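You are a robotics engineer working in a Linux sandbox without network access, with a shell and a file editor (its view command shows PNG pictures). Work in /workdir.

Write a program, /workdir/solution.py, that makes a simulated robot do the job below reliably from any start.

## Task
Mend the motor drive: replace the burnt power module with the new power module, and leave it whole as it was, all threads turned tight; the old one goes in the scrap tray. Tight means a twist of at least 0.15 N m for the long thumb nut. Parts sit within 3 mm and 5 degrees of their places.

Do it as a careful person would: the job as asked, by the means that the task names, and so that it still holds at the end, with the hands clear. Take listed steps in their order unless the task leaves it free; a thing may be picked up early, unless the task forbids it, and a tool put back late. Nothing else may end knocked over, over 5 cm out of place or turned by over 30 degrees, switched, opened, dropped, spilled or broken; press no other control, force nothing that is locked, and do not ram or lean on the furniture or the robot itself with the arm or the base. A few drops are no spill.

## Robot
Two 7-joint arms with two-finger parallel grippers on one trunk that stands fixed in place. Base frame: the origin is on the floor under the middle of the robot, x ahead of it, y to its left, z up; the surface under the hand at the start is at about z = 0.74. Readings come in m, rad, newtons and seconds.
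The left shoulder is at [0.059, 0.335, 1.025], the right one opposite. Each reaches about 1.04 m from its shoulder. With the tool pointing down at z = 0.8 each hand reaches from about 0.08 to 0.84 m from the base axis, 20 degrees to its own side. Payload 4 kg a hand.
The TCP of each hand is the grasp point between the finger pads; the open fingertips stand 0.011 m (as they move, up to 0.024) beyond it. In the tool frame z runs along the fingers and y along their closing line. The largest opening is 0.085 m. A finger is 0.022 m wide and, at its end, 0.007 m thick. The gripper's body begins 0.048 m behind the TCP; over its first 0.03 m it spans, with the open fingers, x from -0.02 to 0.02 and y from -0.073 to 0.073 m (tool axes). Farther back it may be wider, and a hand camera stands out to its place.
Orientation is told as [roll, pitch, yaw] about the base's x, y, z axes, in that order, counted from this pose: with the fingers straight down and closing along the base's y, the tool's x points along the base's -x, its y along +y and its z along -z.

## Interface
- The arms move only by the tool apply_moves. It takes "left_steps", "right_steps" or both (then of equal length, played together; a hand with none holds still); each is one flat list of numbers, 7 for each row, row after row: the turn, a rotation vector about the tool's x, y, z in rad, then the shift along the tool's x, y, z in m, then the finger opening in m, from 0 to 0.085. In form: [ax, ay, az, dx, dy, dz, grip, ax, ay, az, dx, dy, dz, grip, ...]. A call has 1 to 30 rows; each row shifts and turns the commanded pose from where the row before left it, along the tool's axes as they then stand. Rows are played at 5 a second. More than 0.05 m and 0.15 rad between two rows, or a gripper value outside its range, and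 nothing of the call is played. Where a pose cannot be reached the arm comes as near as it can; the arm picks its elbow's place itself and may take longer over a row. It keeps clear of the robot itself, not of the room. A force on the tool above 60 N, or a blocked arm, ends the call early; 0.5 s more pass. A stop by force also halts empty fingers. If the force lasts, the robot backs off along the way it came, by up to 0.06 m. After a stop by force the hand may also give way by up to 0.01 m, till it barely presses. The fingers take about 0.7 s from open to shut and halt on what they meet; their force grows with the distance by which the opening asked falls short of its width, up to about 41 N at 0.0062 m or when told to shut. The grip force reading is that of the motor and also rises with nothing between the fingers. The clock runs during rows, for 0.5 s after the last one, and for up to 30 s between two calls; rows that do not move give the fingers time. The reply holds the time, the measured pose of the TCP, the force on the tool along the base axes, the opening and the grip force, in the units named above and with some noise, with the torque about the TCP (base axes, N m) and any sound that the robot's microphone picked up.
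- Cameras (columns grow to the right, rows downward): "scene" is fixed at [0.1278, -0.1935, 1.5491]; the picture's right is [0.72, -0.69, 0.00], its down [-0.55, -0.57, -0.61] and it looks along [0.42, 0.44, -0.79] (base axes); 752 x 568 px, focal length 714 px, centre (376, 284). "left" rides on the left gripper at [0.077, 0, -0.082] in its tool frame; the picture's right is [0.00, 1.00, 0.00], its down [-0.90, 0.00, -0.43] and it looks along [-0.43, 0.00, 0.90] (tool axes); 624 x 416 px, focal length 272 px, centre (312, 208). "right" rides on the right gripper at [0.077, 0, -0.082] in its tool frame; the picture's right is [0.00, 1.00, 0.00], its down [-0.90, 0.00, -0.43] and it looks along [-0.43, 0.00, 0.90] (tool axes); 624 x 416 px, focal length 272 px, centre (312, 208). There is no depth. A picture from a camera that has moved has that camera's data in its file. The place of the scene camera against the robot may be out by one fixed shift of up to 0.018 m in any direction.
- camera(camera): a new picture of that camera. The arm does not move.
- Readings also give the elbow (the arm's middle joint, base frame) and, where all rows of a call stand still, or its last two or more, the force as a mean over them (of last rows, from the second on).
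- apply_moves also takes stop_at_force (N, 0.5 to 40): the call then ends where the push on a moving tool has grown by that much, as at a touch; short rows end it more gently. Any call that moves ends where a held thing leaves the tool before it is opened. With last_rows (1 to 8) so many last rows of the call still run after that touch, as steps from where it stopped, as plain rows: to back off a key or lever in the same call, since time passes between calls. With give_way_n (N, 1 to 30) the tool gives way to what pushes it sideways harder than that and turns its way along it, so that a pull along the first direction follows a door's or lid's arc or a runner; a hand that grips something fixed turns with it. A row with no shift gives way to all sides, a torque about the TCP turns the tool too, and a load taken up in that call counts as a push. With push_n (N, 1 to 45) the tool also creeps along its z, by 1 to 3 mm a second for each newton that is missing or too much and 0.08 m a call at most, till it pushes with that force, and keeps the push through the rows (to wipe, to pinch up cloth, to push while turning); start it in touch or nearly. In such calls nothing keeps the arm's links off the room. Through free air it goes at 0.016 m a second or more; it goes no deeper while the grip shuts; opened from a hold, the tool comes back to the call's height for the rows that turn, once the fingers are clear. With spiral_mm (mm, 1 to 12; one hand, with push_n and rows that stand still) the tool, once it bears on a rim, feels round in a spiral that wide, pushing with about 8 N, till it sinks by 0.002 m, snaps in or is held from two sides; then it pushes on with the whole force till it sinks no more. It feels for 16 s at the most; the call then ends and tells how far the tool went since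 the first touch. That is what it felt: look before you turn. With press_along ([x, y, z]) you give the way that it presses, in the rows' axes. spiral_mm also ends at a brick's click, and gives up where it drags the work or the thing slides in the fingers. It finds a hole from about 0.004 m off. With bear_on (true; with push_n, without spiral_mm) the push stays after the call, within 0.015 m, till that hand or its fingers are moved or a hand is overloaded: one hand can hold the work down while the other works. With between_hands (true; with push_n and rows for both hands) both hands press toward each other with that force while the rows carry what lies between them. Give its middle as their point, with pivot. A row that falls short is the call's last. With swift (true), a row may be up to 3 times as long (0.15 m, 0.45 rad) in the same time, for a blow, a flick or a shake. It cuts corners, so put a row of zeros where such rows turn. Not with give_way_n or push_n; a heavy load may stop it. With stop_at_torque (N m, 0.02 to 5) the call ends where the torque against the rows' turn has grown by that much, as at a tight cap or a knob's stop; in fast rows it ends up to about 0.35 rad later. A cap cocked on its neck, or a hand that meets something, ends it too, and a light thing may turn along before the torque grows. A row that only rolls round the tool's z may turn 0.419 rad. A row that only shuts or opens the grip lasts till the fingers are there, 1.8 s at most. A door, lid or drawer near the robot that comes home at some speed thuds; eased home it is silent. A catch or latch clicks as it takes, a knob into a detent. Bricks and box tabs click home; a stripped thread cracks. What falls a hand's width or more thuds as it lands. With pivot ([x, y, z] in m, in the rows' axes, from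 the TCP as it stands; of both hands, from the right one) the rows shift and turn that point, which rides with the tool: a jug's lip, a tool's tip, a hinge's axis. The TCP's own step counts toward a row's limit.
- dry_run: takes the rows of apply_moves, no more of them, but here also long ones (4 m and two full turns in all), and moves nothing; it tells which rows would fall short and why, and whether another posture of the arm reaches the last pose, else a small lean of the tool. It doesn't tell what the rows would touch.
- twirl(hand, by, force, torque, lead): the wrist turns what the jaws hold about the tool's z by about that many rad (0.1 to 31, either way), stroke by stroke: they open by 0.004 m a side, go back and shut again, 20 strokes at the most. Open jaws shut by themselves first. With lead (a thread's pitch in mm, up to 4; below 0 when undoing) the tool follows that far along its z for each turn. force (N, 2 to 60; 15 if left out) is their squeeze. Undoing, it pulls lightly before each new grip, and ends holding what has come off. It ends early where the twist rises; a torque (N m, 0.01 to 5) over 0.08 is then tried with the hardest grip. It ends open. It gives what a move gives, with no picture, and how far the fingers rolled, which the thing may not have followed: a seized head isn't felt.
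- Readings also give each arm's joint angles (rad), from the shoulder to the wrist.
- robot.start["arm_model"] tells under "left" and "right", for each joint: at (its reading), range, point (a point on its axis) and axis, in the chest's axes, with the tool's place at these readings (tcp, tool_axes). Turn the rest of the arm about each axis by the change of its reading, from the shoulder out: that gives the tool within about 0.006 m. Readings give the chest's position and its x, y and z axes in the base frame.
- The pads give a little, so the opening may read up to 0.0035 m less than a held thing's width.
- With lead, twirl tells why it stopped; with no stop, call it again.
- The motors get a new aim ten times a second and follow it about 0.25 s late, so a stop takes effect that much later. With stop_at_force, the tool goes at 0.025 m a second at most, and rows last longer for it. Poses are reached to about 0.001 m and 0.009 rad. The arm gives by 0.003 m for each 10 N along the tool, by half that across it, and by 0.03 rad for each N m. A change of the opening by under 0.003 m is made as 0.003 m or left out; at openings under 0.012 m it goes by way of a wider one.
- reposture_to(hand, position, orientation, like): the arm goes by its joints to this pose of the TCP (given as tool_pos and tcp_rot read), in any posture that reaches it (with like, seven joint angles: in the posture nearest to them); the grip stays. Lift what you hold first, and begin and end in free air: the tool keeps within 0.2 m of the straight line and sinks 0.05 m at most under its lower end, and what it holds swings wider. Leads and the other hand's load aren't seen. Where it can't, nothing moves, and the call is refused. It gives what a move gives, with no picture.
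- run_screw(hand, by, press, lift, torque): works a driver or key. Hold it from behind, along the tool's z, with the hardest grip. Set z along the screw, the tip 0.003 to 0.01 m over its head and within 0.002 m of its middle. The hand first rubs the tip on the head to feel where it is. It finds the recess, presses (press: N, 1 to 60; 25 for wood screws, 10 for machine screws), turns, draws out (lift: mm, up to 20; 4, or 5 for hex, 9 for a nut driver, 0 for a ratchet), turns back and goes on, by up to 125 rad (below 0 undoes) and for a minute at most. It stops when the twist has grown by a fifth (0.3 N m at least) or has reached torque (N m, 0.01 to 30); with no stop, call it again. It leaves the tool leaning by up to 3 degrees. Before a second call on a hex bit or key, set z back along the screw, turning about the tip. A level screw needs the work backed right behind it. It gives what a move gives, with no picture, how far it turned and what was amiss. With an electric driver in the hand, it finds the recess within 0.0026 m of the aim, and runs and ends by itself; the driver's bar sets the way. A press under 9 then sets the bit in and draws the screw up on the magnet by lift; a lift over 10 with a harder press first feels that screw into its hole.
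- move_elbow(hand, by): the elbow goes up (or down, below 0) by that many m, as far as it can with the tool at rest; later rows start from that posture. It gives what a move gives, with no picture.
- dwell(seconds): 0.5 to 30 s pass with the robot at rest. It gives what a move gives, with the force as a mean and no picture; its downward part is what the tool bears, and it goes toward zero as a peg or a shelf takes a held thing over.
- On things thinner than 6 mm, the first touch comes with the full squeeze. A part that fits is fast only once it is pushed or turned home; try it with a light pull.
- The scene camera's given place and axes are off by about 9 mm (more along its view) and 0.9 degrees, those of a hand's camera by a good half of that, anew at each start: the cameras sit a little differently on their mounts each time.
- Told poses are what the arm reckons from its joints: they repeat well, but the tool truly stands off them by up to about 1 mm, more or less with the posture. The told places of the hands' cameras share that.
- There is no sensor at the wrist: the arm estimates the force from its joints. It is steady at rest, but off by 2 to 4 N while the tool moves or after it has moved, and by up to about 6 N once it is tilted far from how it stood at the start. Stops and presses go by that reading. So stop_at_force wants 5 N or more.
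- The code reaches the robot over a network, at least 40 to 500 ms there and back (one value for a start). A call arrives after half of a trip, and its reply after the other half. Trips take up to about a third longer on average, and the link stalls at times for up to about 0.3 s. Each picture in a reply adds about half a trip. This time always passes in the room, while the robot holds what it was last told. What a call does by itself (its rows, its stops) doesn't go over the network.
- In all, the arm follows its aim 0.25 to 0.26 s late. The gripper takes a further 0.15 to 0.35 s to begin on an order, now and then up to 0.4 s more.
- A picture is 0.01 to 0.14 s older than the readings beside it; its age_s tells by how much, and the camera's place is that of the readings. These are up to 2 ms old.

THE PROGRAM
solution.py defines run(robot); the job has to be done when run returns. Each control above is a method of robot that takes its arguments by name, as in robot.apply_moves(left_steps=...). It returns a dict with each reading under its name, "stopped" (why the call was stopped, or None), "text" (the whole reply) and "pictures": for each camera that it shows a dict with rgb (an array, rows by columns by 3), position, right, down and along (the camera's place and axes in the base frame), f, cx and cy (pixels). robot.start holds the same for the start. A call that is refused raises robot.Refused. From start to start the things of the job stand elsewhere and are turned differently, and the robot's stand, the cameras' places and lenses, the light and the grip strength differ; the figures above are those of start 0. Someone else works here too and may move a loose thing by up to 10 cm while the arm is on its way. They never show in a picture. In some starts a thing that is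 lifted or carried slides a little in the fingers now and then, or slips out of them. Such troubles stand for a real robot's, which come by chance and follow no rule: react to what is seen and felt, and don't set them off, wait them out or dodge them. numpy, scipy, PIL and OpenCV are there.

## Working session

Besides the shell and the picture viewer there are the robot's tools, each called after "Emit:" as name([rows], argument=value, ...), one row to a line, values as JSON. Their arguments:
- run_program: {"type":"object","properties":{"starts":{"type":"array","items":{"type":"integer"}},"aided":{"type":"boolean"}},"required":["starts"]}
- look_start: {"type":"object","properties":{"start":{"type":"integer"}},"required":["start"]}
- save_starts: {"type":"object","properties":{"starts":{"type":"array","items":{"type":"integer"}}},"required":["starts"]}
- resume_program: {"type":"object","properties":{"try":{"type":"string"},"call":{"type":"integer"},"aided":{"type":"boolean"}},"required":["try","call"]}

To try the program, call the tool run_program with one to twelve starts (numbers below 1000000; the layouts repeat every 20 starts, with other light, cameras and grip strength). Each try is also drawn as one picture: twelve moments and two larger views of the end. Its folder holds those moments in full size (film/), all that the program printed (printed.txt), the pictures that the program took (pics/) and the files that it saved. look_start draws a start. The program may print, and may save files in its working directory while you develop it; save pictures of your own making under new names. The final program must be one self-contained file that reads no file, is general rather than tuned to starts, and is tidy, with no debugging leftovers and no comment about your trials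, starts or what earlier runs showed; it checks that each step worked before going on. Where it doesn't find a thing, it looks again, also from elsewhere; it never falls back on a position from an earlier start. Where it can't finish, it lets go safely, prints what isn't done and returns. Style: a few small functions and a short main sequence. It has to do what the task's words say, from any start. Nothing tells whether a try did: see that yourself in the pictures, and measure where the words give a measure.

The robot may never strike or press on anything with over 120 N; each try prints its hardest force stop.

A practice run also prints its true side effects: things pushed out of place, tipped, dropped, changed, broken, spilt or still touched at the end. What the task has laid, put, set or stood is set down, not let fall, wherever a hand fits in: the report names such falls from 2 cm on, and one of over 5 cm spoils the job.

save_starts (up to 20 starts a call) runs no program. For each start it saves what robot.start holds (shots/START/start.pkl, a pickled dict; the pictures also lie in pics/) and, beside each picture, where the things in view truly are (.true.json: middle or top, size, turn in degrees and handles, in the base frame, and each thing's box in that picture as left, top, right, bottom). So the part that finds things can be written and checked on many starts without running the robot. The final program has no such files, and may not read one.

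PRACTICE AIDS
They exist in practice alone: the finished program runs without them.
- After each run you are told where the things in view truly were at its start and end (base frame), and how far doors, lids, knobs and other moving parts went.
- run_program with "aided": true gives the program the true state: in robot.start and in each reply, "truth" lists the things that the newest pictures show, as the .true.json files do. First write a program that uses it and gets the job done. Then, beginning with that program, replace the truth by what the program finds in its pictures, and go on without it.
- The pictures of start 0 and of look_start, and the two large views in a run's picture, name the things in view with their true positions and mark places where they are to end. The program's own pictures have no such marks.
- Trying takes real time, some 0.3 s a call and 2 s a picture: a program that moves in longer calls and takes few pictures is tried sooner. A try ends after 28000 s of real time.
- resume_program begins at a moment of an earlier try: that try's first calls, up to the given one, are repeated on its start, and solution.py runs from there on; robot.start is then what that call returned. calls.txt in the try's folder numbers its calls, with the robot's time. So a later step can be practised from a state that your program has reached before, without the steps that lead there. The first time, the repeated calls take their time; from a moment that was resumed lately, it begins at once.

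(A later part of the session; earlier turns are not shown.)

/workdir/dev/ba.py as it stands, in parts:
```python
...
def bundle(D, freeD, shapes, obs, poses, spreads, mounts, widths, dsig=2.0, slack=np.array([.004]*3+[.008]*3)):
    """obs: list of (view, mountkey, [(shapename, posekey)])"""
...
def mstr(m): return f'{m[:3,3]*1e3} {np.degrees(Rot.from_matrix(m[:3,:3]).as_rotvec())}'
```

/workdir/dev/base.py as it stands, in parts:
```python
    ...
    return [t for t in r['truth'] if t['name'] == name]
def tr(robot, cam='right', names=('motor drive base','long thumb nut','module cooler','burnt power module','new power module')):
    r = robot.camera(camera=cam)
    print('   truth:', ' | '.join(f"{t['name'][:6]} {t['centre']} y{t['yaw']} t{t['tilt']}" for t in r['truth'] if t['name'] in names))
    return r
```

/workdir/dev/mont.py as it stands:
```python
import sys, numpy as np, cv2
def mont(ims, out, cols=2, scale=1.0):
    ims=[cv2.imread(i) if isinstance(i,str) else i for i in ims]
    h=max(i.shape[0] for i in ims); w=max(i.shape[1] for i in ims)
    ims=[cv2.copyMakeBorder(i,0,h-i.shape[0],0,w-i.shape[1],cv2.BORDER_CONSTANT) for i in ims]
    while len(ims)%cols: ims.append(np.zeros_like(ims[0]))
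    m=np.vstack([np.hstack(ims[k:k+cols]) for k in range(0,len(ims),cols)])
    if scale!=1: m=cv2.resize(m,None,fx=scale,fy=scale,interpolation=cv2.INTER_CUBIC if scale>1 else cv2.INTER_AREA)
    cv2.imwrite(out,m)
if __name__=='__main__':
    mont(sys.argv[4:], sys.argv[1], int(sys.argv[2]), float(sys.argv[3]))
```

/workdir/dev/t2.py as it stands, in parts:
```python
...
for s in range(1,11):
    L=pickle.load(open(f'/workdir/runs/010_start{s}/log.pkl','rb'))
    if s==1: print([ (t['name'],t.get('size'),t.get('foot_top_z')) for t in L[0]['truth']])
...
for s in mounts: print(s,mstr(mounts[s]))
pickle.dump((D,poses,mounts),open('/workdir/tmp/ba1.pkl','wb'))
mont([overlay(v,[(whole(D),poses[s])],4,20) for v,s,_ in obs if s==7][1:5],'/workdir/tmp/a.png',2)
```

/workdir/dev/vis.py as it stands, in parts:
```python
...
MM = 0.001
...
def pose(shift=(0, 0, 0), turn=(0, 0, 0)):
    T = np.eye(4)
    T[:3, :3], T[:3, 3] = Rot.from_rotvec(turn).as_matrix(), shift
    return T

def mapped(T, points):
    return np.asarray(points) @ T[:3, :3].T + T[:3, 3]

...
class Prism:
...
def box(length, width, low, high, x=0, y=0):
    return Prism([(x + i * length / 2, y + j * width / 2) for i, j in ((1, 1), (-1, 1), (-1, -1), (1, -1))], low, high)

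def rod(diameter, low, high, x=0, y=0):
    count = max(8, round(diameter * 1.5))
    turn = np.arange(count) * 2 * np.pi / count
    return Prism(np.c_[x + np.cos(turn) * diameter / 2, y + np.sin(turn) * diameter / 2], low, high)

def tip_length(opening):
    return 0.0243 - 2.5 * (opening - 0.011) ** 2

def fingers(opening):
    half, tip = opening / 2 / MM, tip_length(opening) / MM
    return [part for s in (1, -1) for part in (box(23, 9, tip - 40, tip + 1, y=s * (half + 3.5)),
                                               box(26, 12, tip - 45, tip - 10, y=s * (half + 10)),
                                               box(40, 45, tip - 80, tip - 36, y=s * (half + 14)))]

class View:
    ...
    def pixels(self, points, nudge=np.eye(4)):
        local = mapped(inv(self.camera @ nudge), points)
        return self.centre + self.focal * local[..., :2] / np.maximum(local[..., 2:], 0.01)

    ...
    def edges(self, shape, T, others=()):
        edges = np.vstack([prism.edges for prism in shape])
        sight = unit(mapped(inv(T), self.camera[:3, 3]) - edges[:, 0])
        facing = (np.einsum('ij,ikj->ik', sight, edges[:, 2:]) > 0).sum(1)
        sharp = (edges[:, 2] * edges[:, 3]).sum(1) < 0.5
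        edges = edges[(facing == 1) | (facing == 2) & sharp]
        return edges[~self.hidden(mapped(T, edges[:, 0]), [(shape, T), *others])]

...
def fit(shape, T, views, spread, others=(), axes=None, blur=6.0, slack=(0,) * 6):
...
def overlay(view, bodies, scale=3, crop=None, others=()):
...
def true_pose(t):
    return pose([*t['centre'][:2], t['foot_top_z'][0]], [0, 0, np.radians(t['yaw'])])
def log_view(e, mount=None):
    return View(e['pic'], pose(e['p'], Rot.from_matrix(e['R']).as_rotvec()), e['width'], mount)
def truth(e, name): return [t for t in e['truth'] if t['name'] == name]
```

View /workdir/tmp/a.png

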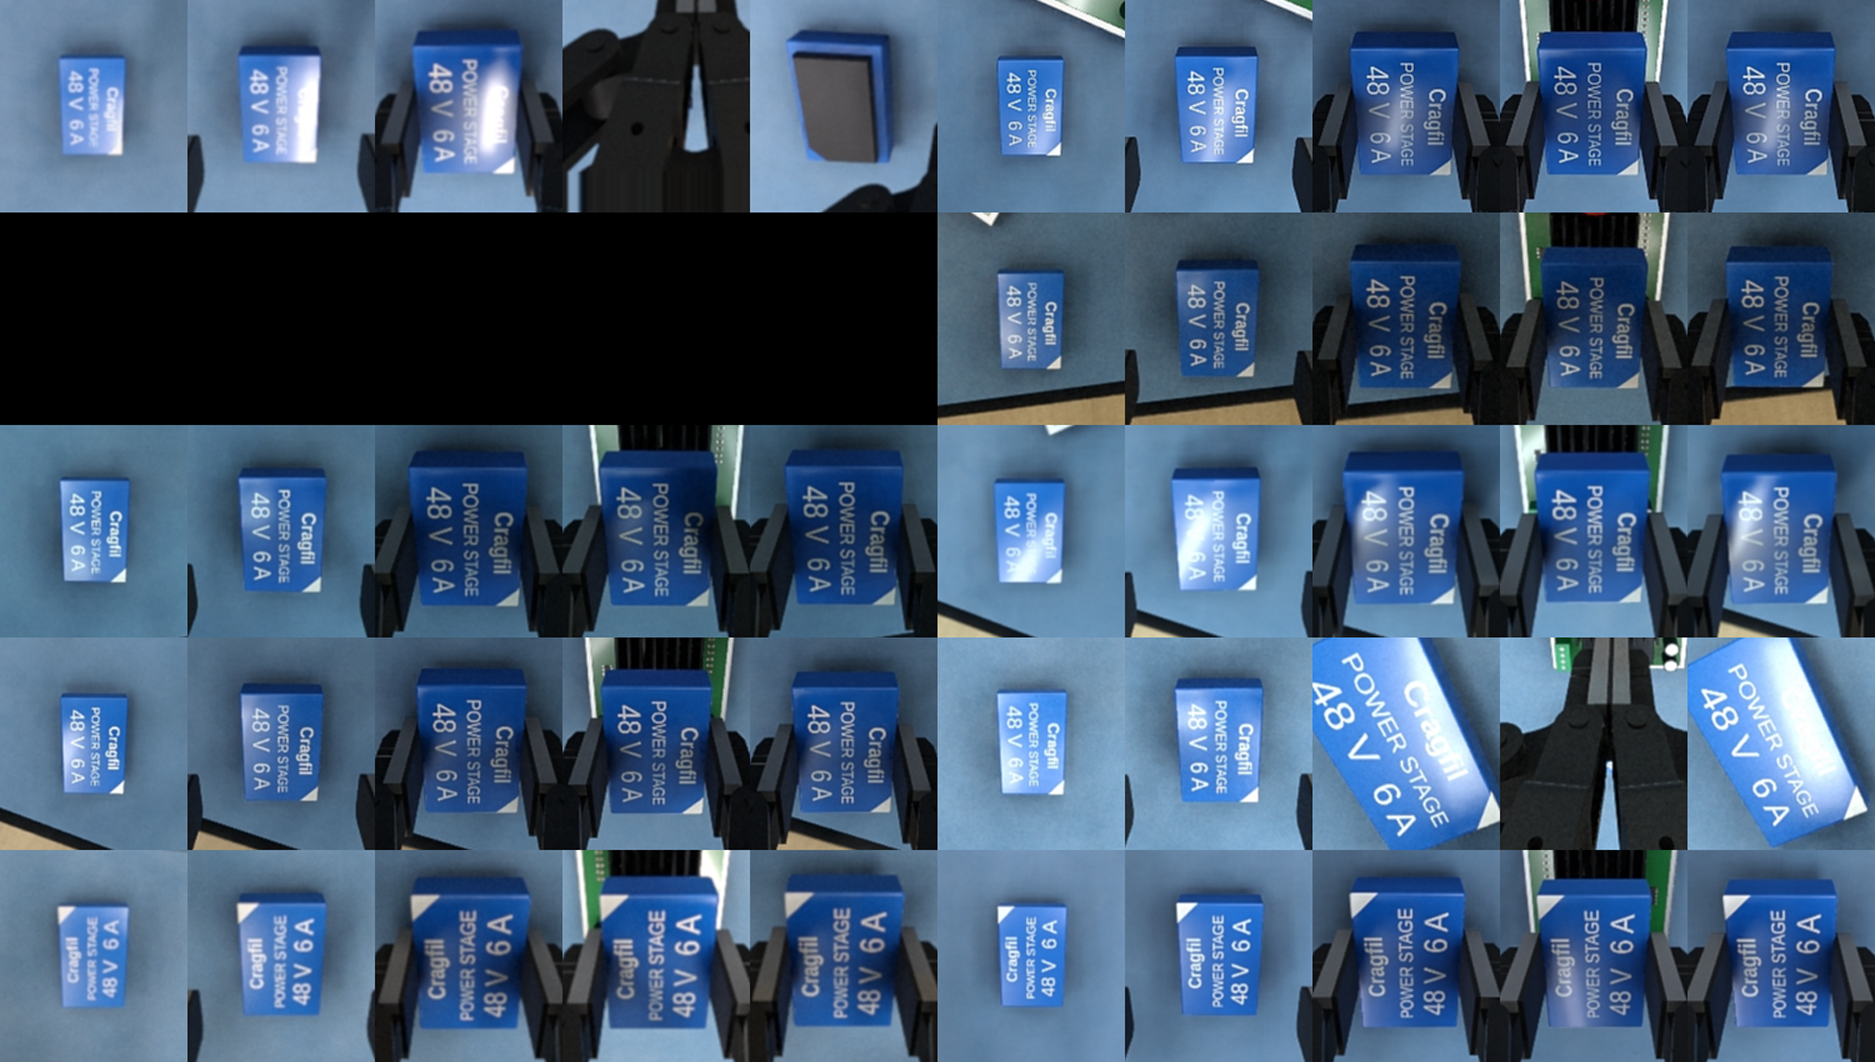

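```bash
cd /workdir/dev; cat > t3.py <<'EOF'
from ba import *
from mont import mont
_,bposes,mounts=pickle.load(open('/workdir/tmp/ba1.pkl','rb'))
D=dict(ml=56,mw=36,m0=5,m1=18.5,tri=9,tx=27.5,ty=17.5,fl=48,fw=28,ch=6)
def module(D):
    g=type('g',(),D)
    a,b=g.fl/2,g.fw/2
    return [box(g.ml,g.mw,g.m0,g.m1), Prism([(g.tx,g.ty),(g.tx-g.tri,g.ty),(g.tx,g.ty-g.tri)],g.m1,g.m1+.05), Prism([(a,b-g.ch),(a-g.ch,b),(-a,b),(-a,-b),(a,-b)],0,g.m0)]
obs=[];poses={};spreads={}
for s in (1,2,4,5,6,7,8,9,10):
    L=pickle.load(open(f'/workdir/runs/010_start{s}/log.pkl','rb'))
    for e in L:
        if e['tag'] in ('mod','mod low','far','cal','tilt','nut') and truth(e,'new power module'):
            t=truth(e,'new power module')[0]; v=log_view(e,mounts[s]); T0=true_pose(t); T0[2,3]=.74
            poses[s]=T0; spreads[s]=np.array([.003,.003,0,0,0,.03]); obs.append((v,s,[('m',s)]))
        if e['tag'] in ('held',) and s!=8:
            t=truth(e,'new power module')[0]; v=log_view(e,mounts[s]); T0=true_pose(t); T0[2,3]=.74
            poses[s,'h']=T0; spreads[s,'h']=np.array([.003,.003,0,0,0,.03]); obs.append((v,s,[('m',(s,'h'))]))
        if s==1 and e['tag']=='back':
            t=truth(e,'new power module')[0]; v=log_view(e,mounts[s]); print(t)
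            best=max((fit(module(D),pose([*t['centre'][:2],.7585],[0,0,np.radians(t['yaw'])+a])@pose(turn=[np.pi,0,0]),[v],[.003,.003,0,0,0,.1]) for a in (0,np.pi)),key=lambda r:r[1])
            poses['u']=best[0]; spreads['u']=np.array([.003,.003,0,0,0,.03]); obs.append((v,s,[('m','u')])); vu=v
D=bundle(D,list(D),{'m':module},obs,poses,spreads,mounts,[2.5,2,2,1.5,1.5,1.2,1,1,1,.8,.8,.8,.7,.7,.7,.7],slack=np.zeros(6))
mont([overlay(v,[(module(D),poses[b[0][1]])],4,20) for v,s,b in obs if s in(1,7) and len(v.edges(module(D),poses[b[0][1]]))>30],'/workdir/tmp/a.png',5,.8)
EOF
python t3.py | tail -3
cat > t4.py <<'EOF'
from ba import *
from mont import mont
import glob
def load(n,m,opening=.085):
    p=glob.glob(f'/workdir/runs/00*_start0/pics/{n:03d}_right.png')[0][:-4]
    pic=json.load(open(p+'.json')); pic['rgb']=cv2.imread(p+'.png')[...,::-1].copy()
    v=View(pic,None,opening,m); C=pose([.077,0,-.082]); C[:3,:3]=np.array([[0,1,0],[-.9,0,-.435],[-.435,0,.9]]).T
    v.hand=[(fingers(opening),v.told@inv(C))]; return v
D=dict(pl=158.7,pw=94.6,ph=12.1,bl=151.8,bw=87.7,bh=13.5, hexd=10,hexh=30,std=5,sth=46, sl=52,sw=32,sh=18,il=48,iw=28,
  cl=112,cw=44,c1=4,fl=53.5,fw=44,c2=27,hole=6.5,nd=25.2,n1=23,n2=34,sd=10,bore=5.2, ml=56,mw=36,m0=5,m1=18.5,tl=130,tw=110,th=28,til=124,tiw=104)
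def board(D):
    g=type('g',(),D)
    return [box(g.pl,g.pw,0,g.ph), box(g.bl,g.bw,g.ph,g.bh),box(g.sl,g.sw,g.bh,g.sh),box(g.il,g.iw,g.sh,g.sh+.05)] + [p for s in (1,-1) for p in (rod(8.5,g.bh,26.6,s*66,35), rod(8.5,g.bh,26.6,s*53,35), box(21.6,9.6,g.bh,24.6,s*61,-37),rod(g.hexd,g.bh,g.hexh,s*44),rod(g.std,g.hexh,g.sth,s*44))]
def cooler(D):
    g=type('g',(),D); return [box(g.cl,g.cw,0,g.c1), box(g.fl,g.fw,g.c1,g.c2)]+[rod(g.hole,g.c1,g.c1+.05,s*44) for s in (1,-1)]
def nut(D):
    g=type('g',(),D); return [rod(g.sd,0,g.n1),rod(g.nd,g.n1,g.n2),rod(g.bore,g.n2,g.n2+.05)]
def module(D):
    g=type('g',(),D); return [box(g.ml,g.mw,g.m0,g.m1)]
m=np.eye(4); V={n:load(n,m) for n in (81,106,108,110,114)}
import re
for l in open('/workdir/runs/004_start0/printed.txt'):
    if 'truth' in l: last=l
print(last)
fl=lambda x,y,yaw: pose([x,y,.74],[0,0,np.radians(yaw)])
N=[[float(a) for a in g.split(',')[:2]] for g in re.findall(r'long t \[([^\]]*)\]',last)]
print(N)
poses=dict(b=fl(.485,.06,-69),c=fl(.61,.081,-68))
V4=[V[n] for n in (106,108,110,114)]
poses['b'],q=fit(board(D),poses['b'],V4,[.003,.003,0,0,0,.03],blur=10,slack=[.004]*3+[.008]*3); print(q,mstr(m))
bodies=[('board','b'),('cooler','c')]
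for i,p in enumerate(N):
    if np.hypot(p[0]-.485,p[1]-.06)>.07: poses[i]=fl(*p,0); bodies.append(('nut',i))
spreads={k:np.array([.003,.003,0,0,0,.03]) for k in poses}
obs=[(v,0,bodies) for v in V4]+[(V[81],0,bodies[1:2])]
shapes=dict(board=board,cooler=cooler,nut=nut)
D=bundle(D,'hexd hexh std sth sl sw sh il iw cl cw c1 fl fw c2 hole nd n1 n2 sd bore pl pw ph bl bw bh'.split(),shapes,obs,poses,spreads,{0:m},[4,3,2.5,2,2,1.5,1.5,1.2,1,1,1,.8,.8,.8,.7,.7,.7,.7])
print(mstr(m))
mont([overlay(v,[(shapes[a](D),poses[b]) for a,b in bodies],2) for v in V4[1:]+[V[81]]],'/workdir/tmp/b.png',2,.8)
EOF
python t4.py | grep -v ^w=
```

```text
w=0.70 support 0.619 rms 0.357
w=0.70 support 0.618 rms 0.357
ml=57.52, mw=36.27, m0=4.94, m1=17.79, tri=9.12, tx=28.94, ty=18.28, fl=49.43, fw=27.94, ch=7.67
   truth: motor  [0.485, 0.06, 0.764] y-69.0 t0 | new po [0.51, -0.106, 0.749] y-88.0 t0 | module [0.485, 0.061, 0.816] y-70.0 t0 | long t [0.36, 0.029, 0.757] y-78.0 t0 | long t [0.379, -0.048, 0.757] y-73.0 t0 | burnt  [0.485, 0.061, 0.764] y-68.0 t0

[[0.36, 0.029], [0.379, -0.048]]
0.5590245265467216 [ 0.95 -1.49  3.81] [ 0.64  0.21 -0.35]
hexd=9.22, hexh=29.16, std=4.78, sth=46.22, sl=51.25, sw=33.97, sh=18.81, il=51.31, iw=31.00, cl=111.76, cw=44.02, c1=5.12, fl=53.49, fw=43.99, c2=27.25, hole=6.27, nd=25.07, n1=22.02, n2=33.82, sd=10.84, bore=5.50, pl=159.04, pw=95.35, ph=11.42, bl=152.32, bw=88.14, bh=13.38
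[ 1.11 -1.75  3.57] [ 0.55  0.16 -0.48]
```

View /workdir/tmp/a.png

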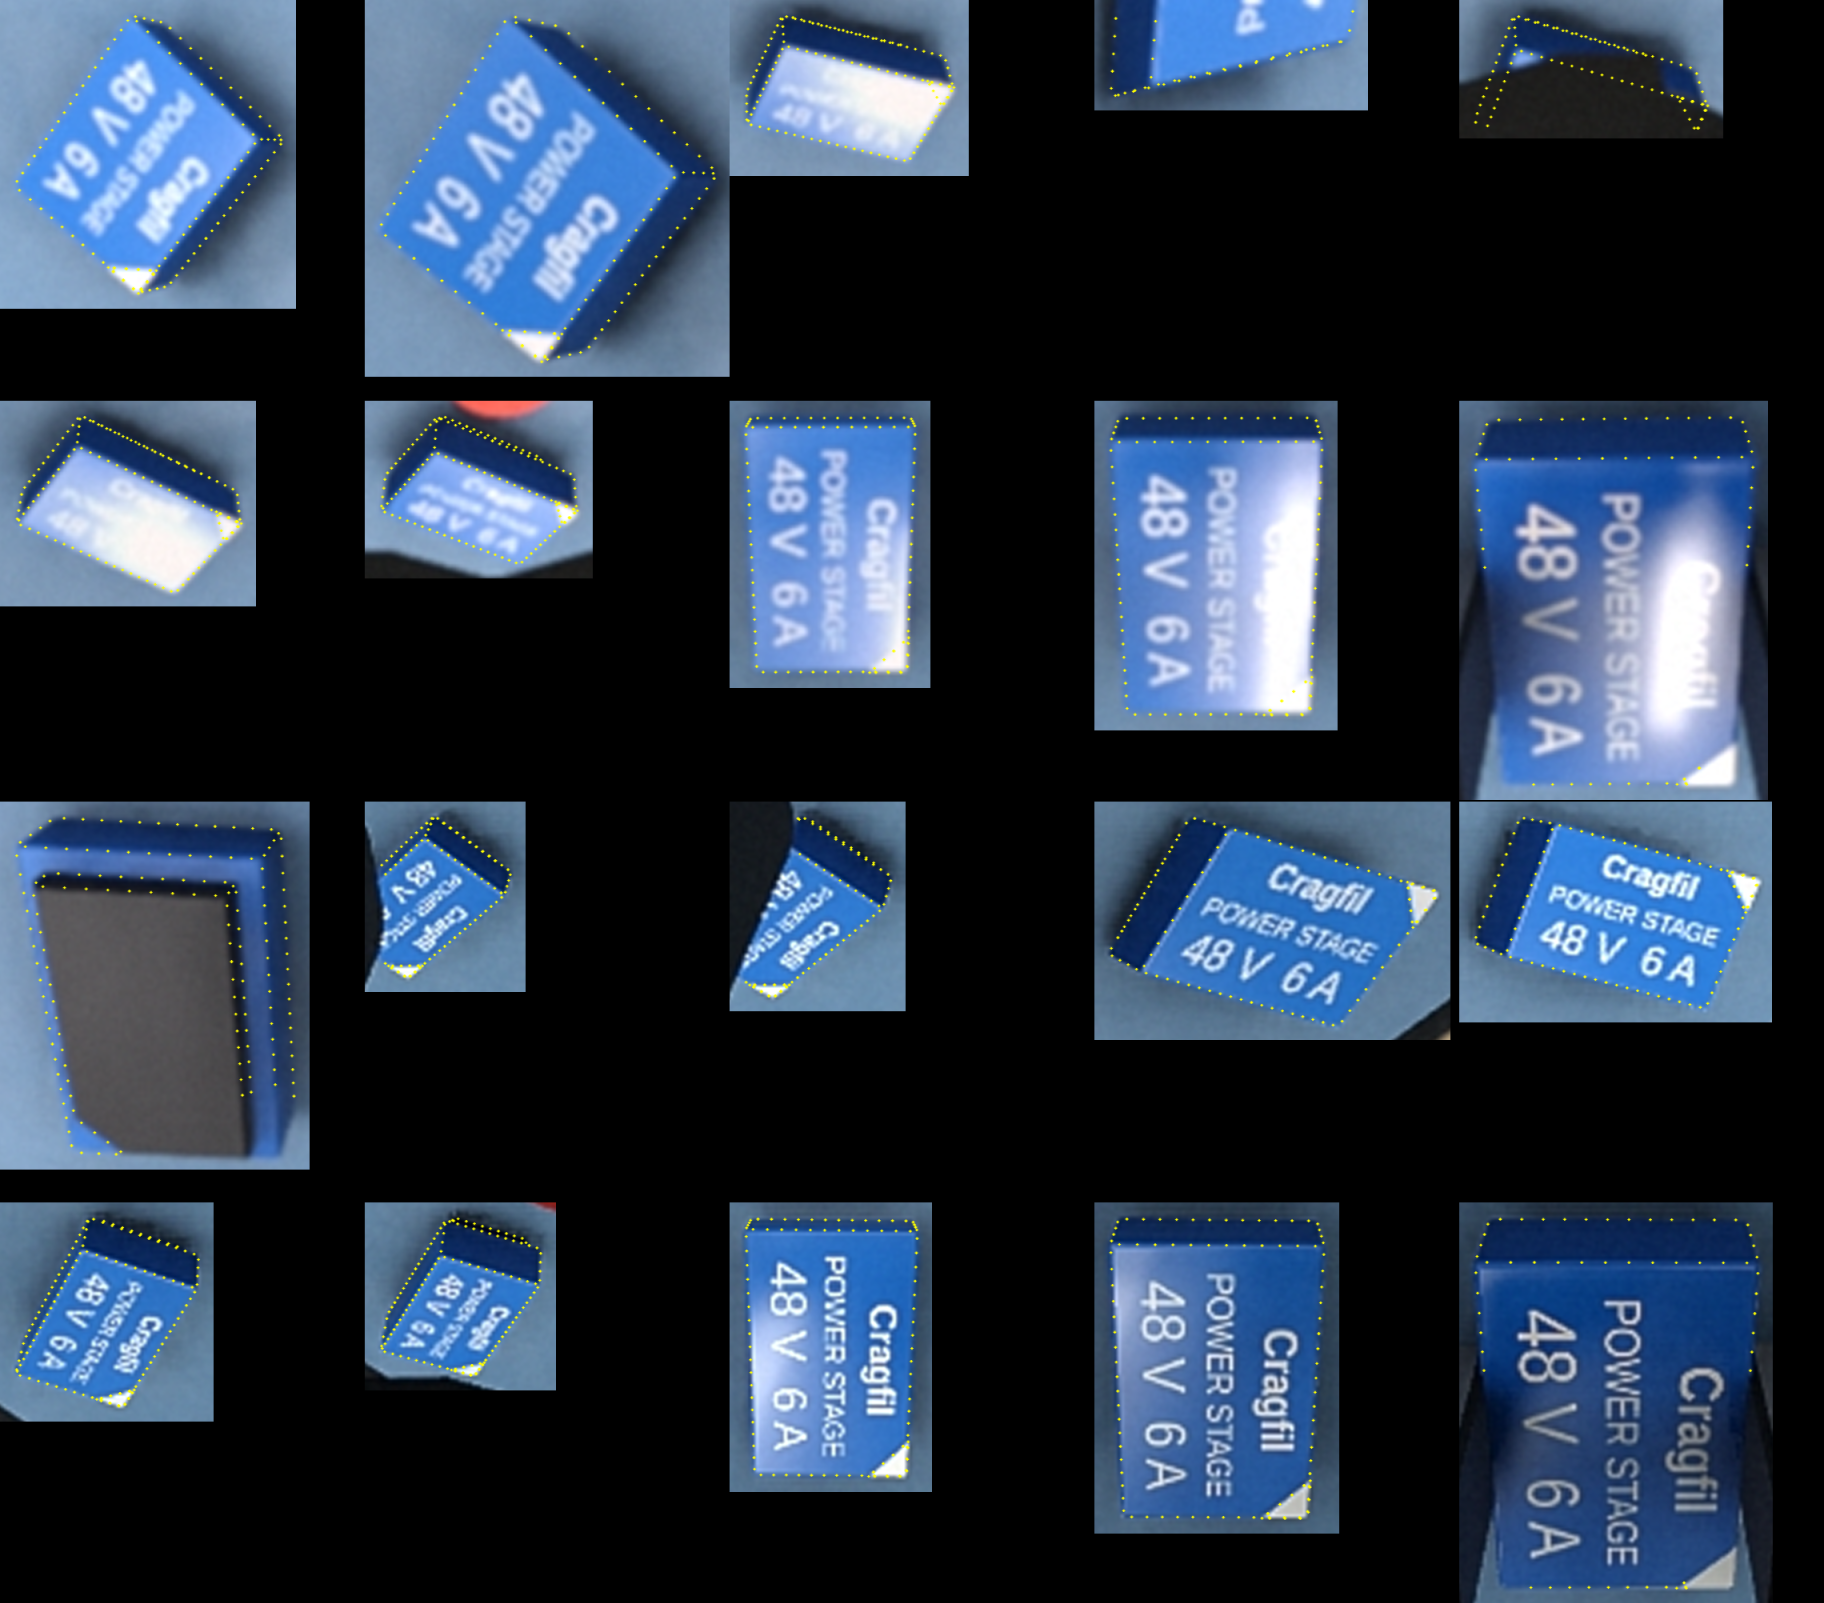

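View /workdir/tmp/b.png

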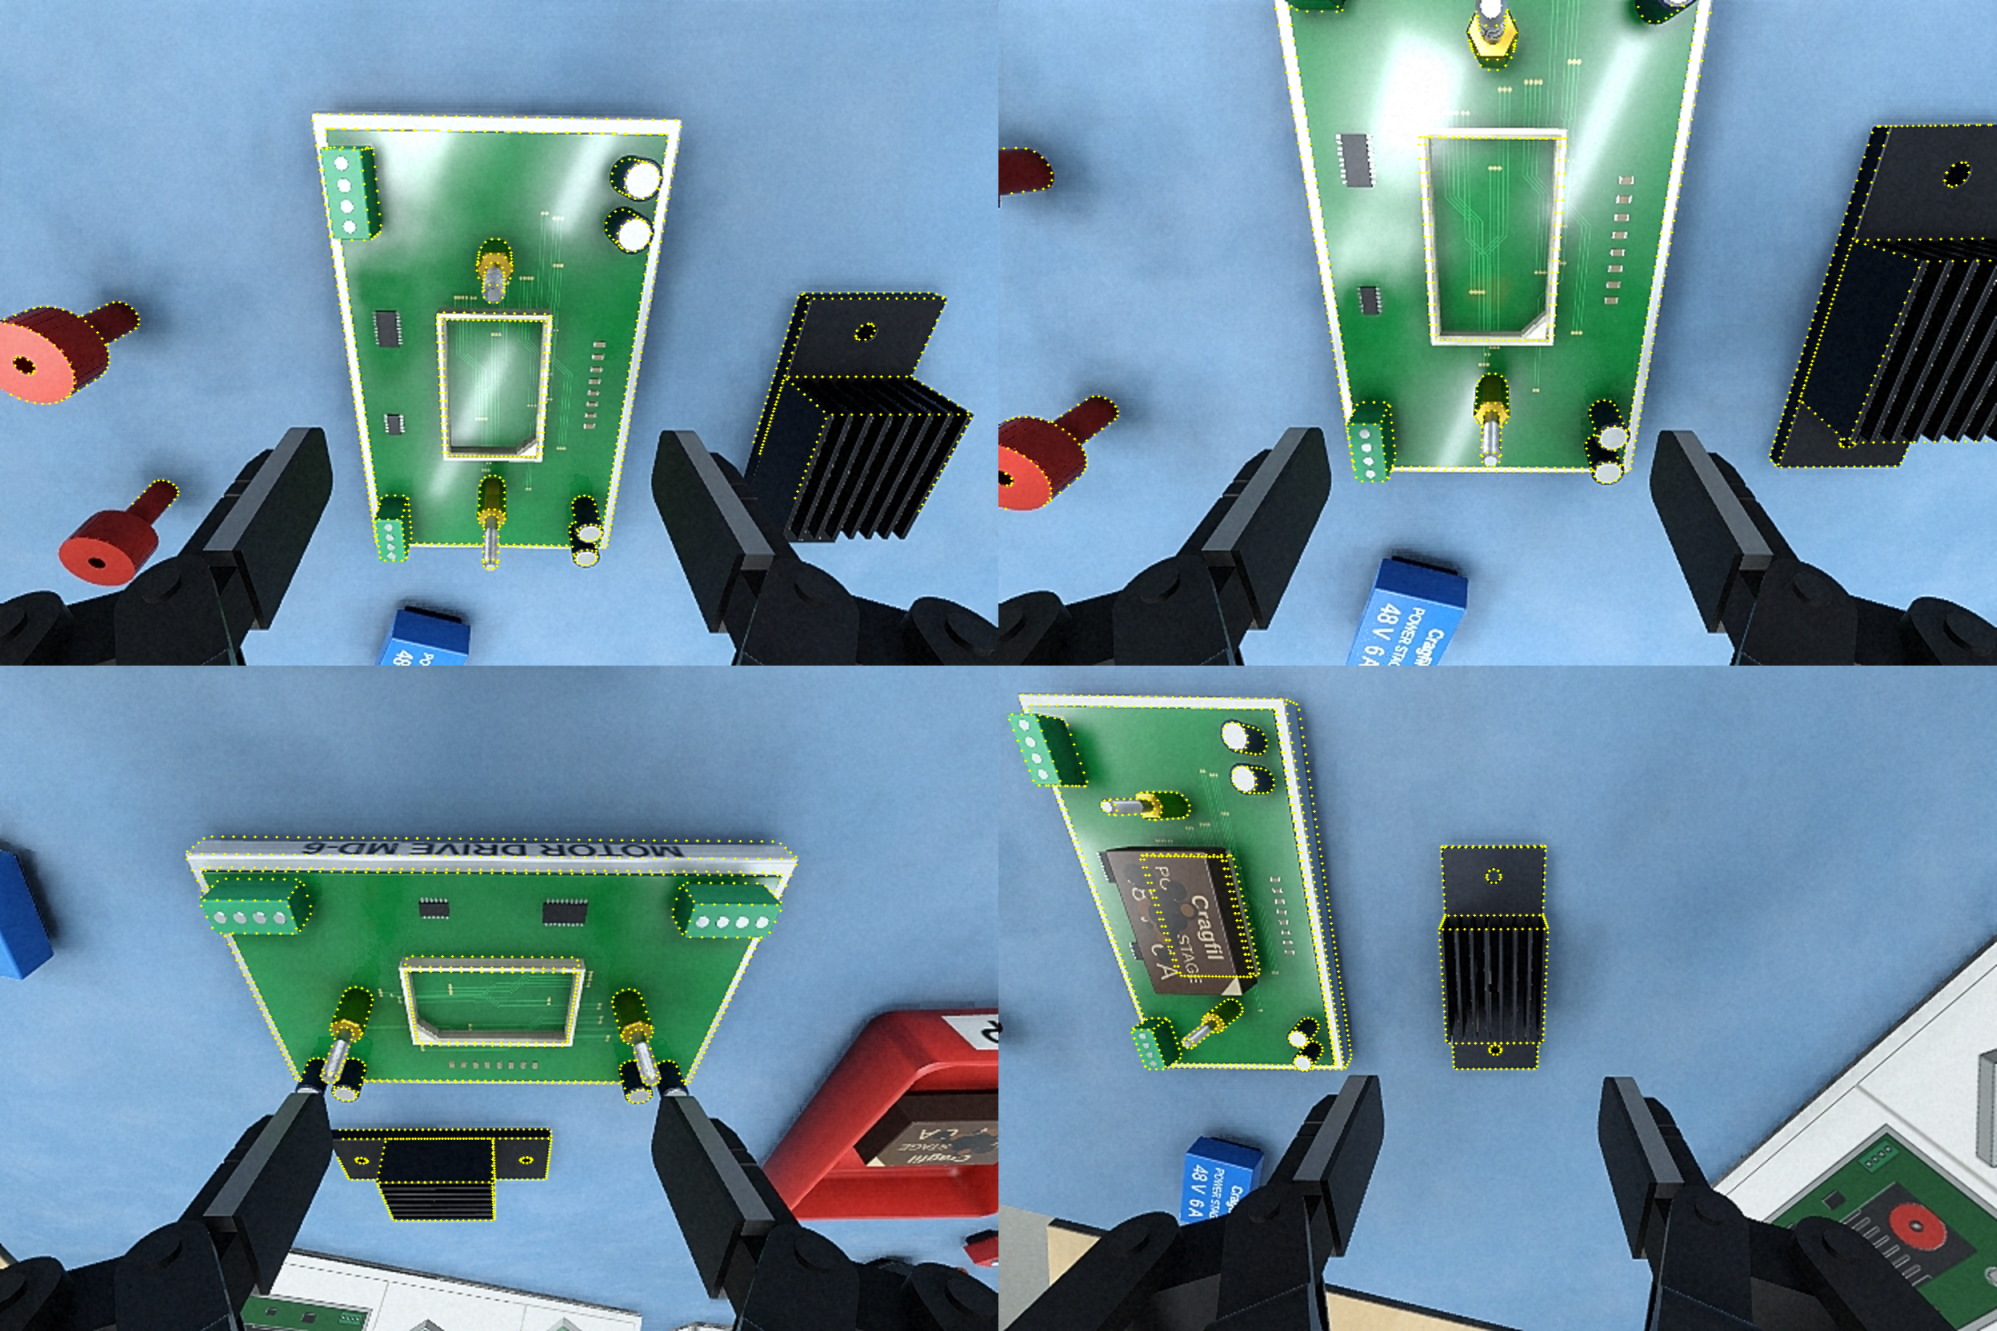

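```bash
cd /workdir
for r in 003 004 006 008 009; do echo == $r; grep -B1 -A1 '>>' runs/${r}_start0/printed.txt | grep -v '^--' | cut -c1-330 | head -24; done
```

```text
== 003
above t=5.0 p=[0.4979, 0.0199, 0.8794] rot=[0.0, 0.0, -1.257] F=[-0.1, -1.4, 1.5] T=[0.22, -0.03, 0.07] w=0.0451 gf=0.0 q=[0.555, 0.752, -0.218, 1.314, 0.168, 1.093, 1.091] stop=None pics=[]
     >> right joints allow a turn about the tool's z of: [4.887, -2.443]
   truth: motor dri [0.484, 0.062, 0.764] y-72.0 t0 | new power [0.51, -0.106, 0.749] y-88.0 t0 | module co [0.484, 0.062, 0.788] y-72.0 t0 | long thum [0.47, 0.104, 0.796] y-72.0 t0 | long thum [0.497, 0.02, 0.796] y-72.0 t0 | burnt pow [0.484, 0.062, 0.764] y-72.0 t0
at t=7.3 p=[0.4973, 0.0201, 0.8261] rot=[0.0, 0.0, -1.257] F=[-0.4, -1.3, 2.0] T=[0.26, -0.03, 0.03] w=0.0451 gf=0.0 q=[0.559, 0.82, -0.209, 1.374, 0.187, 0.969, 1.077] stop=None pics=[]
     >> right joints allow a turn about the tool's z of: [4.887, -2.443]
   truth: motor dri [0.484, 0.062, 0.764] y-72.0 t0 | new power [0.51, -0.106, 0.749] y-88.0 t0 | module co [0.484, 0.062, 0.788] y-72.0 t0 | long thum [0.47, 0.104, 0.796] y-72.0 t0 | long thum [0.497, 0.02, 0.796] y-72.0 t0 | burnt pow [0.484, 0.062, 0.764] y-72.0 t0
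twirl t=82.1 p=[0.4975, 0.0198, 0.829] rot=[-0.005, -0.009, -1.328] F=[-1.1, -0.6, -0.5] T=[0.2, -0.02, -0.01] w=0.0376 gf=0.0 q=[0.501, 0.836, -0.326, 1.358, 0.291, 1.002, 0.927] stop=None pics=[]
     >> fingers rolled: -12.497 / strokes: 6
   truth: motor dri [0.484, 0.062, 0.764] y-72.0 t0 | new power [0.51, -0.106, 0.749] y-88.0 t0 | module co [0.484, 0.062, 0.788] y-72.0 t0 | long thum [0.47, 0.103, 0.796] y-72.0 t0 | long thum [0.497, 0.02, 0.798] y-77.0 t0 | burnt pow [0.484, 0.062, 0.764] y-72.0 t0
twirl t=156.1 p=[0.4972, 0.0204, 0.8308] rot=[-0.006, -0.019, -1.4] F=[0.8, -0.7, 0.0] T=[0.01, 0.18, 0.11] w=0.0376 gf=0.0 q=[0.503, 0.838, -0.333, 1.347, 0.305, 1.019, 0.843] stop=None pics=[]
     >> fingers rolled: -12.497 / strokes: 6
   truth: motor dri [0.484, 0.061, 0.764] y-72.0 t0 | new power [0.51, -0.106, 0.749] y-88.0 t0 | module co [0.484, 0.062, 0.788] y-72.0 t0 | long thum [0.47, 0.103, 0.796] y-72.0 t0 | long thum [0.497, 0.02, 0.8] y-81.0 t0 | burnt pow [0.484, 0.061, 0.764] y-72.0 t0
twirl t=230.9 p=[0.4994, 0.0198, 0.8333] rot=[0.002, -0.018, -1.466] F=[0.4, -1.1, 0.6] T=[0.36, 0.0, 0.11] w=0.0376 gf=0.0 q=[0.506, 0.833, -0.325, 1.349, 0.3, 1.016, 0.784] stop=None pics=[]
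     >> fingers rolled: -12.497 / strokes: 6
   truth: motor dri [0.485, 0.061, 0.764] y-71.0 t0 | new power [0.51, -0.106, 0.749] y-88.0 t0 | module co [0.485, 0.061, 0.788] y-71.0 t0 | long thum [0.471, 0.103, 0.796] y-71.0 t0 | long thum [0.499, 0.019, 0.801] y-86.0 t0 | burnt pow [0.485, 0.061, 0.764] y-71.0 t0
twirl t=240.8 p=[0.4997, 0.0202, 0.8387] rot=[-0.012, 0.01, 0.803] F=[1.1, -0.1, 1.4] T=[0.04, 0.08, 0.15] w=0.0248 gf=40.9 q=[0.267, 0.972, -0.857, 1.326, 0.752, 1.187, 2.754] stop=it has come off its thread and is still held pics=[]
     >> fingers rolled: -2.269 / strokes: 2 / stopped: it has come off its thread and is still held
   truth: motor dri [0.485, 0.061, 0.764] y-71.0 t0 | new power [0.51, -0.106, 0.749] y-88.0 t0 | module co [0.485, 0.061, 0.788] y-71.0 t0 | long thum [0.471, 0.103, 0.796] y-71.0 t0 | long thum [0.499, 0.019, 0.806] y44.0 t2 | burnt pow [0.485, 0.061, 0.764] y-71.0 t0
== 004
touch t=261.7 p=[0.3797, -0.049, 0.7893] rot=[-0.002, 0.002, -1.237] F=[0.4, -1.2, 1.1] T=[0.17, -0.08, 0.03] w=0.0248 gf=41.0 stop=stopped in row 10 (right hand): the force on the tool changed by as much as was asked; the commanded pose now lies on the row's line, as far along as the tool got
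     >> stopped in row 10 (right hand): the force on the tool changed by as much as was asked; the commanded pose now lies on the row's line, as far along as the tool got
   truth: long t [0.471, 0.103, 0.796] y-71.0 t0 | long t [0.379, -0.049, 0.757] y-73.0 t1
twirl t=347.8 p=[0.4705, 0.102, 0.8274] rot=[0.0, -0.009, 1.019] F=[0.4, -1.2, -0.5] T=[0.12, 0.02, 0.03] w=0.0376 gf=0.1 stop=None
     >> fingers rolled: -14.835 / strokes: 6
   truth: motor  [0.488, 0.062, 0.764] y-66.0 t0 | new po [0.51, -0.106, 0.749] y-88.0 t0 | module [0.488, 0.062, 0.788] y-66.0 t0 | long t [0.471, 0.102, 0.798] y56.0 t0 | long t [0.379, -0.048, 0.757] y-73.0 t0 | burnt  [0.488, 0.062, 0.764] y-66.0 t0
twirl t=418.0 p=[0.4698, 0.1017, 0.8303] rot=[0.011, 0.0, 1.005] F=[0.5, 0.0, 0.3] T=[0.0, 0.05, 0.0] w=0.0376 gf=0.0 stop=None
     >> fingers rolled: -12.566 / strokes: 5
   truth: motor  [0.488, 0.062, 0.764] y-66.0 t0 | new po [0.51, -0.106, 0.749] y-88.0 t0 | module [0.488, 0.062, 0.788] y-66.0 t0 | long t [0.47, 0.102, 0.8] y54.0 t0 | long t [0.379, -0.048, 0.757] y-73.0 t0 | burnt  [0.488, 0.062, 0.764] y-66.0 t0
twirl t=485.4 p=[0.4684, 0.102, 0.8383] rot=[-0.007, 0.009, 1.007] F=[-0.8, -0.4, -1.1] T=[0.05, -0.36, 0.23] w=0.0248 gf=40.8 stop=it has come off its thread and is still held
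     >> fingers rolled: -12.566 / strokes: 5 / stopped: it has come off its thread and is still held
   truth: motor  [0.487, 0.062, 0.764] y-65.0 t0 | new po [0.51, -0.106, 0.749] y-88.0 t0 | module [0.487, 0.062, 0.788] y-65.0 t0 | long t [0.468, 0.102, 0.807] y51.0 t1 | long t [0.379, -0.048, 0.757] y-73.0 t0 | burnt  [0.487, 0.062, 0.764] y-65.0 t0
touch t=497.8 p=[0.3598, 0.0298, 0.7884] rot=[-0.005, 0.0, -1.241] F=[-0.7, 2.0, -0.9] T=[-0.34, -0.37, 0.26] w=0.0248 gf=40.9 stop=stopped in row 10 (right hand): the force on the tool changed by as much as was asked; the commanded pose now lies on the row's line, as far along as the tool got
     >> stopped in row 10 (right hand): the force on the tool changed by as much as was asked; the commanded pose now lies on the row's line, as far along as the tool got
   truth: long t [0.36, 0.029, 0.757] y-78.0 t1 | long t [0.379, -0.048, 0.757] y-73.0 t0
== 006
twirl t=695.9 p=[0.5014, 0.0188, 0.8277] rot=[0.007, 0.003, 0.365] F=[0.0, -0.7, -0.9] T=[0.18, -0.01, 0.03] w=0.0376 gf=0.0 stop=
     >> fingers rolled: 17.279 / strokes: 6
   truth: motor  [0.485, 0.06, 0.764] y-69.0 t0 | long t [0.36, 0.029, 0.757] y-78.0 t0 | long t [0.501, 0.019, 0.799] y15.0 t0
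twirl t=769.7 p=[0.5013, 0.0188, 0.8262] rot=[-0.009, -0.007, 0.537] F=[-1.4, -3.1, -0.5] T=[0.52, -0.45, 0.08] w=0.0376 gf=0.1 stop=
     >> fingers rolled: 15.533 / strokes: 6
   truth: motor  [0.485, 0.059, 0.764] y-69.0 t0 | long t [0.36, 0.029, 0.757] y-78.0 t0 | long t [0.501, 0.018, 0.797] y-157.0 t0
twirl t=830.2 p=[0.5008, 0.0181, 0.8257] rot=[0.0, -0.007, 0.533] F=[-1.3, -1.4, -1.1] T=[0.33, -0.04, 0.02] w=0.0372 gf=0.1 stop=
     >> fingers rolled: 12.566 / strokes: 5
   truth: motor  [0.485, 0.059, 0.764] y-69.0 t0 | long t [0.36, 0.029, 0.757] y-78.0 t0 | long t [0.5, 0.018, 0.795] y-160.0 t0
twirl t=882.9 p=[0.5, 0.0173, 0.826] rot=[0.0, 0.002, -2.983] F=[-0.4, -0.5, -1.3] T=[0.12, -0.25, 0.02] w=0.0367 gf=0.1 stop=the twist at the wrist rose to the torque asked for
     >> fingers rolled: 7.54 / strokes: 5 / stopped: the twist at the wrist rose to the torque asked for
   truth: motor  [0.486, 0.06, 0.764] y-73.0 t0 | long t [0.36, 0.029, 0.757] y-78.0 t0 | long t [0.499, 0.018, 0.795] y129.0 t0
== 008
elbow t=783.2 p=[0.3604, 0.0292, 0.8602] rot=[-0.007, 0.0, -1.206] F=[0.2, -0.5, 0.6] T=[0.0, -0.22, 0.13] w=0.0456 gf=0.1 q7=0.824 ez=1.368 stop=
     >> right hand out of reach, approached as far as the arm can: row 1
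[0.627, 0.623, -0.375, 1.688, 0.274, 0.888, 0.824]
== 009
twirl t=993.1 p=[0.4708, 0.1022, 0.8296] rot=[0.014, 0.002, 0.668] F=[-0.8, -2.2, -0.7] T=[0.38, -0.1, 0.13] w=0.0372 gf=0.1 q7=-2.946 ez=1.2771 stop=
     >> fingers rolled: 16.93 / strokes: 6
base -71.0 cool 0.788 nuts [(0.797, 186.0), (0.797, 271.0)]
twirl t=1034.0 p=[0.4702, 0.1031, 0.8294] rot=[-0.016, -0.004, 2.698] F=[-1.8, -0.3, 0.7] T=[-0.03, -0.49, 0.1] w=0.0364 gf=0.1 q7=-1.182 ez=1.297 stop=the twist at the wrist rose to the torque asked for
     >> fingers rolled: 4.904 / strokes: 4 / stopped: the twist at the wrist rose to the torque asked for
base -72.0 cool 0.788 nuts [(0.796, 249.0), (0.797, 272.0)]
twirl t=1076.2 p=[0.4987, 0.0192, 0.8287] rot=[0.0, 0.003, -2.955] F=[-1.7, -1.2, -0.4] T=[0.12, -0.27, -0.08] w=0.0376 gf=0.0 q7=-0.494 ez=1.3181 stop=the twist at the wrist rose to the torque asked for
     >> fingers rolled: 4.765 / strokes: 4 / stopped: the twist at the wrist rose to the torque asked for
base -72.0 cool 0.788 nuts [(0.796, 249.0), (0.797, 356.0)]
```

```bash
cd /workdir; cat > tmp/lay.py <<'EOF'
import json,glob,numpy as np
for s in range(20):
    T={}
    for f in glob.glob(f'shots/{s}/pics/*.true.json'):
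        j=json.load(open(f)); j=j if isinstance(j,list) else j.get('things',j)
        for t in j: T.setdefault(t['name'],t)
    def c(n): t=T.get(n); return None if t is None else np.array(t.get('centre',t.get('top',t.get('middle'))))[:2]
    d,m,tr=c('motor drive base'),c('new power module'),c('scrap tray') if 'scrap tray' in T else c('scrap')
    R,L=np.array([.06,-.335]),np.array([.06,.335]); f=lambda p:'%.2f/%.2f'%(np.linalg.norm(p-R),np.linalg.norm(p-L))
    l=T.get('motor drive leaflet')
    print(s,d,T['motor drive base']['yaw'],f(d),'mod',m,f(m),'tray',tr,f(tr),'leaf',l and (l['centre'],l['yaw']))
print(T.keys()); print(T['scrap tray'] if 'scrap tray' in T else '', T.get('scrap'))
EOF
python tmp/lay.py
```

```text
0 [0.484 0.062] -72.0 0.58/0.50 mod [ 0.51  -0.106] 0.50/0.63 tray [0.484 0.276] 0.74/0.43 leaf None
1 [ 0.643 -0.081] -142.0 0.64/0.72 mod [ 0.498 -0.183] 0.46/0.68 tray [0.383 0.062] 0.51/0.42 leaf None
2 [0.492 0.054] -99.0 0.58/0.52 mod [ 0.477 -0.08 ] 0.49/0.59 tray [0.465 0.264] 0.72/0.41 leaf ([0.795, 0.045, 0.873], -86.0)
3 [0.478 0.075] -62.0 0.59/0.49 mod [ 0.449 -0.055] 0.48/0.55 tray [0.602 0.302] 0.84/0.54 leaf None
4 [ 0.444 -0.043] -132.0 0.48/0.54 mod [ 0.438 -0.188] 0.41/0.65 tray [0.442 0.196] 0.65/0.41 leaf ([0.797, 0.053, 0.873], -85.0)
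5 [ 0.61  -0.017] -113.0 0.64/0.65 mod [ 0.481 -0.153] 0.46/0.64 tray [0.557 0.231] 0.75/0.51 leaf None
6 [ 0.414 -0.033] -42.0 0.47/0.51 mod [ 0.454 -0.172] 0.43/0.64 tray [0.503 0.17 ] 0.67/0.47 leaf None
7 [0.516 0.028] -41.0 0.58/0.55 mod [ 0.631 -0.123] 0.61/0.73 tray [0.536 0.252] 0.76/0.48 leaf None
8 [ 0.6   -0.106] -141.0 0.59/0.70 mod [ 0.487 -0.253] 0.43/0.73 tray [0.454 0.112] 0.60/0.45 leaf None
9 [0.612 0.071] -122.0 0.69/0.61 mod [ 0.486 -0.085] 0.49/0.60 tray [0.424 0.088] 0.56/0.44 leaf ([0.849, 0.102, 0.873], -102.0)
10 [0.479 0.161] -96.0 0.65/0.45 mod [ 0.522 -0.096] 0.52/0.63 tray [0.632 0.168] 0.76/0.60 leaf None
11 [0.399 0.015] -95.0 0.49/0.47 mod [ 0.503 -0.195] 0.46/0.69 tray [0.438 0.229] 0.68/0.39 leaf ([0.781, 0.137, 0.873], -98.0)
12 [0.501 0.122] -103.0 0.64/0.49 mod [ 0.56  -0.036] 0.58/0.62 tray [0.699 0.251] 0.87/0.64 leaf None
13 [ 0.539 -0.026] -88.0 0.57/0.60 mod [ 0.457 -0.189] 0.42/0.66 tray [0.356 0.033] 0.47/0.42 leaf None
14 [0.49  0.097] -57.0 0.61/0.49 mod [ 0.595 -0.154] 0.56/0.72 tray [0.724 0.209] 0.86/0.68 leaf None
15 [0.662 0.056] -119.0 0.72/0.66 mod [ 0.584 -0.067] 0.59/0.66 tray [0.539 0.284] 0.78/0.48 leaf None
16 [ 0.46  -0.097] -59.0 0.47/0.59 mod [ 0.547 -0.293] 0.49/0.79 tray [0.483 0.1  ] 0.61/0.48 leaf None
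17 [0.458 0.035] -115.0 0.54/0.50 mod [ 0.518 -0.112] 0.51/0.64 tray [0.559 0.248] 0.77/0.51 leaf None
18 [ 0.586 -0.013] -154.0 0.62/0.63 mod [ 0.399 -0.155] 0.38/0.60 tray [0.576 0.16 ] 0.72/0.54 leaf None
19 [ 0.353 -0.021] -114.0 0.43/0.46 mod [ 0.336 -0.197] 0.31/0.60 tray [0.591 0.028] 0.64/0.61 leaf None
dict_keys(['motor drive base', 'new power module', 'module cooler', 'long thumb nut', 'scrap', 'clip-in fan', 'radio module', 'scrap tray', 'four-pole plug', 'three-pole plug', 'stub antenna', 'yellow patch plug', 'yellow patch lead', 'brass thumb nut'])
{'name': 'scrap tray', 'centre': [0.591, 0.028, 0.754], 'size': [0.11, 0.13, 0.028], 'yaw': -100.0, 'tilt': 0, 'foot_top_z': [0.74, 0.768], 'box': [297, 184, 372, 264]} {'name': 'scrap', 'top': [0.591, 0.028, 0.744], 'size': [0.104, 0.124], 'yaw': -100.0}
```

```bash
cd /workdir/dev; cat > t5.py <<'EOF'
from ba import *
from mont import mont
_,bposes,mounts=pickle.load(open('/workdir/tmp/ba1.pkl','rb'))
def fingers(opening):
    half, tip = opening / 2 / MM, tip_length(opening) / MM
    return [box(50,150,-110,-46)]+[part for s in (1, -1) for part in (box(23, 9, tip - 40, tip + 1, y=s * (half + 3.5)),
                                               box(26, 12, tip - 45, tip - 10, y=s * (half + 10)),
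                                               box(42, 50, tip - 70, tip - 36, y=s * (half + 18)))]
ims=[]
for s,tags in ((2,('far','mod low','held')),(7,('far','mod low','held')),(8,('far','mod low','carried')),(9,('far','mod low','held'))):
    L=pickle.load(open(f'/workdir/runs/010_start{s}/log.pkl','rb'))
    for e in L:
        if e['tag'] in tags:
            v=log_view(e,mounts[s]); im=e['pic']['rgb'][...,::-1].copy(); im=(255*(im/255)**.5).astype(np.uint8); tool=v.hand[0][1]
            print(s,(inv(tool)@v.told)[:3,3]*1e3,v.focal,(inv(tool)@v.told)[:3,2])
            for p in fingers(e['width']):
                cv2.polylines(im,[cv2.convexHull(v.pixels(mapped(tool,p.corners)).astype(np.int32))],True,(0,255,255))
            ims.append(im)
mont(ims,'/workdir/tmp/a.png',3,.9)
EOF
python t5.py | awk 'NR%3==1'
```

```text
2 [ 77.    -0.13 -81.35] 272.1 [-0.43  0.    0.9 ]
7 [ 76.78   0.07 -81.3 ] 272.1 [-0.43 -0.    0.9 ]
8 [ 76.82  -0.53 -81.4 ] 272.1 [-0.43  0.    0.9 ]
9 [ 76.86   0.51 -81.73] 272.1 [-0.43 -0.    0.9 ]
```

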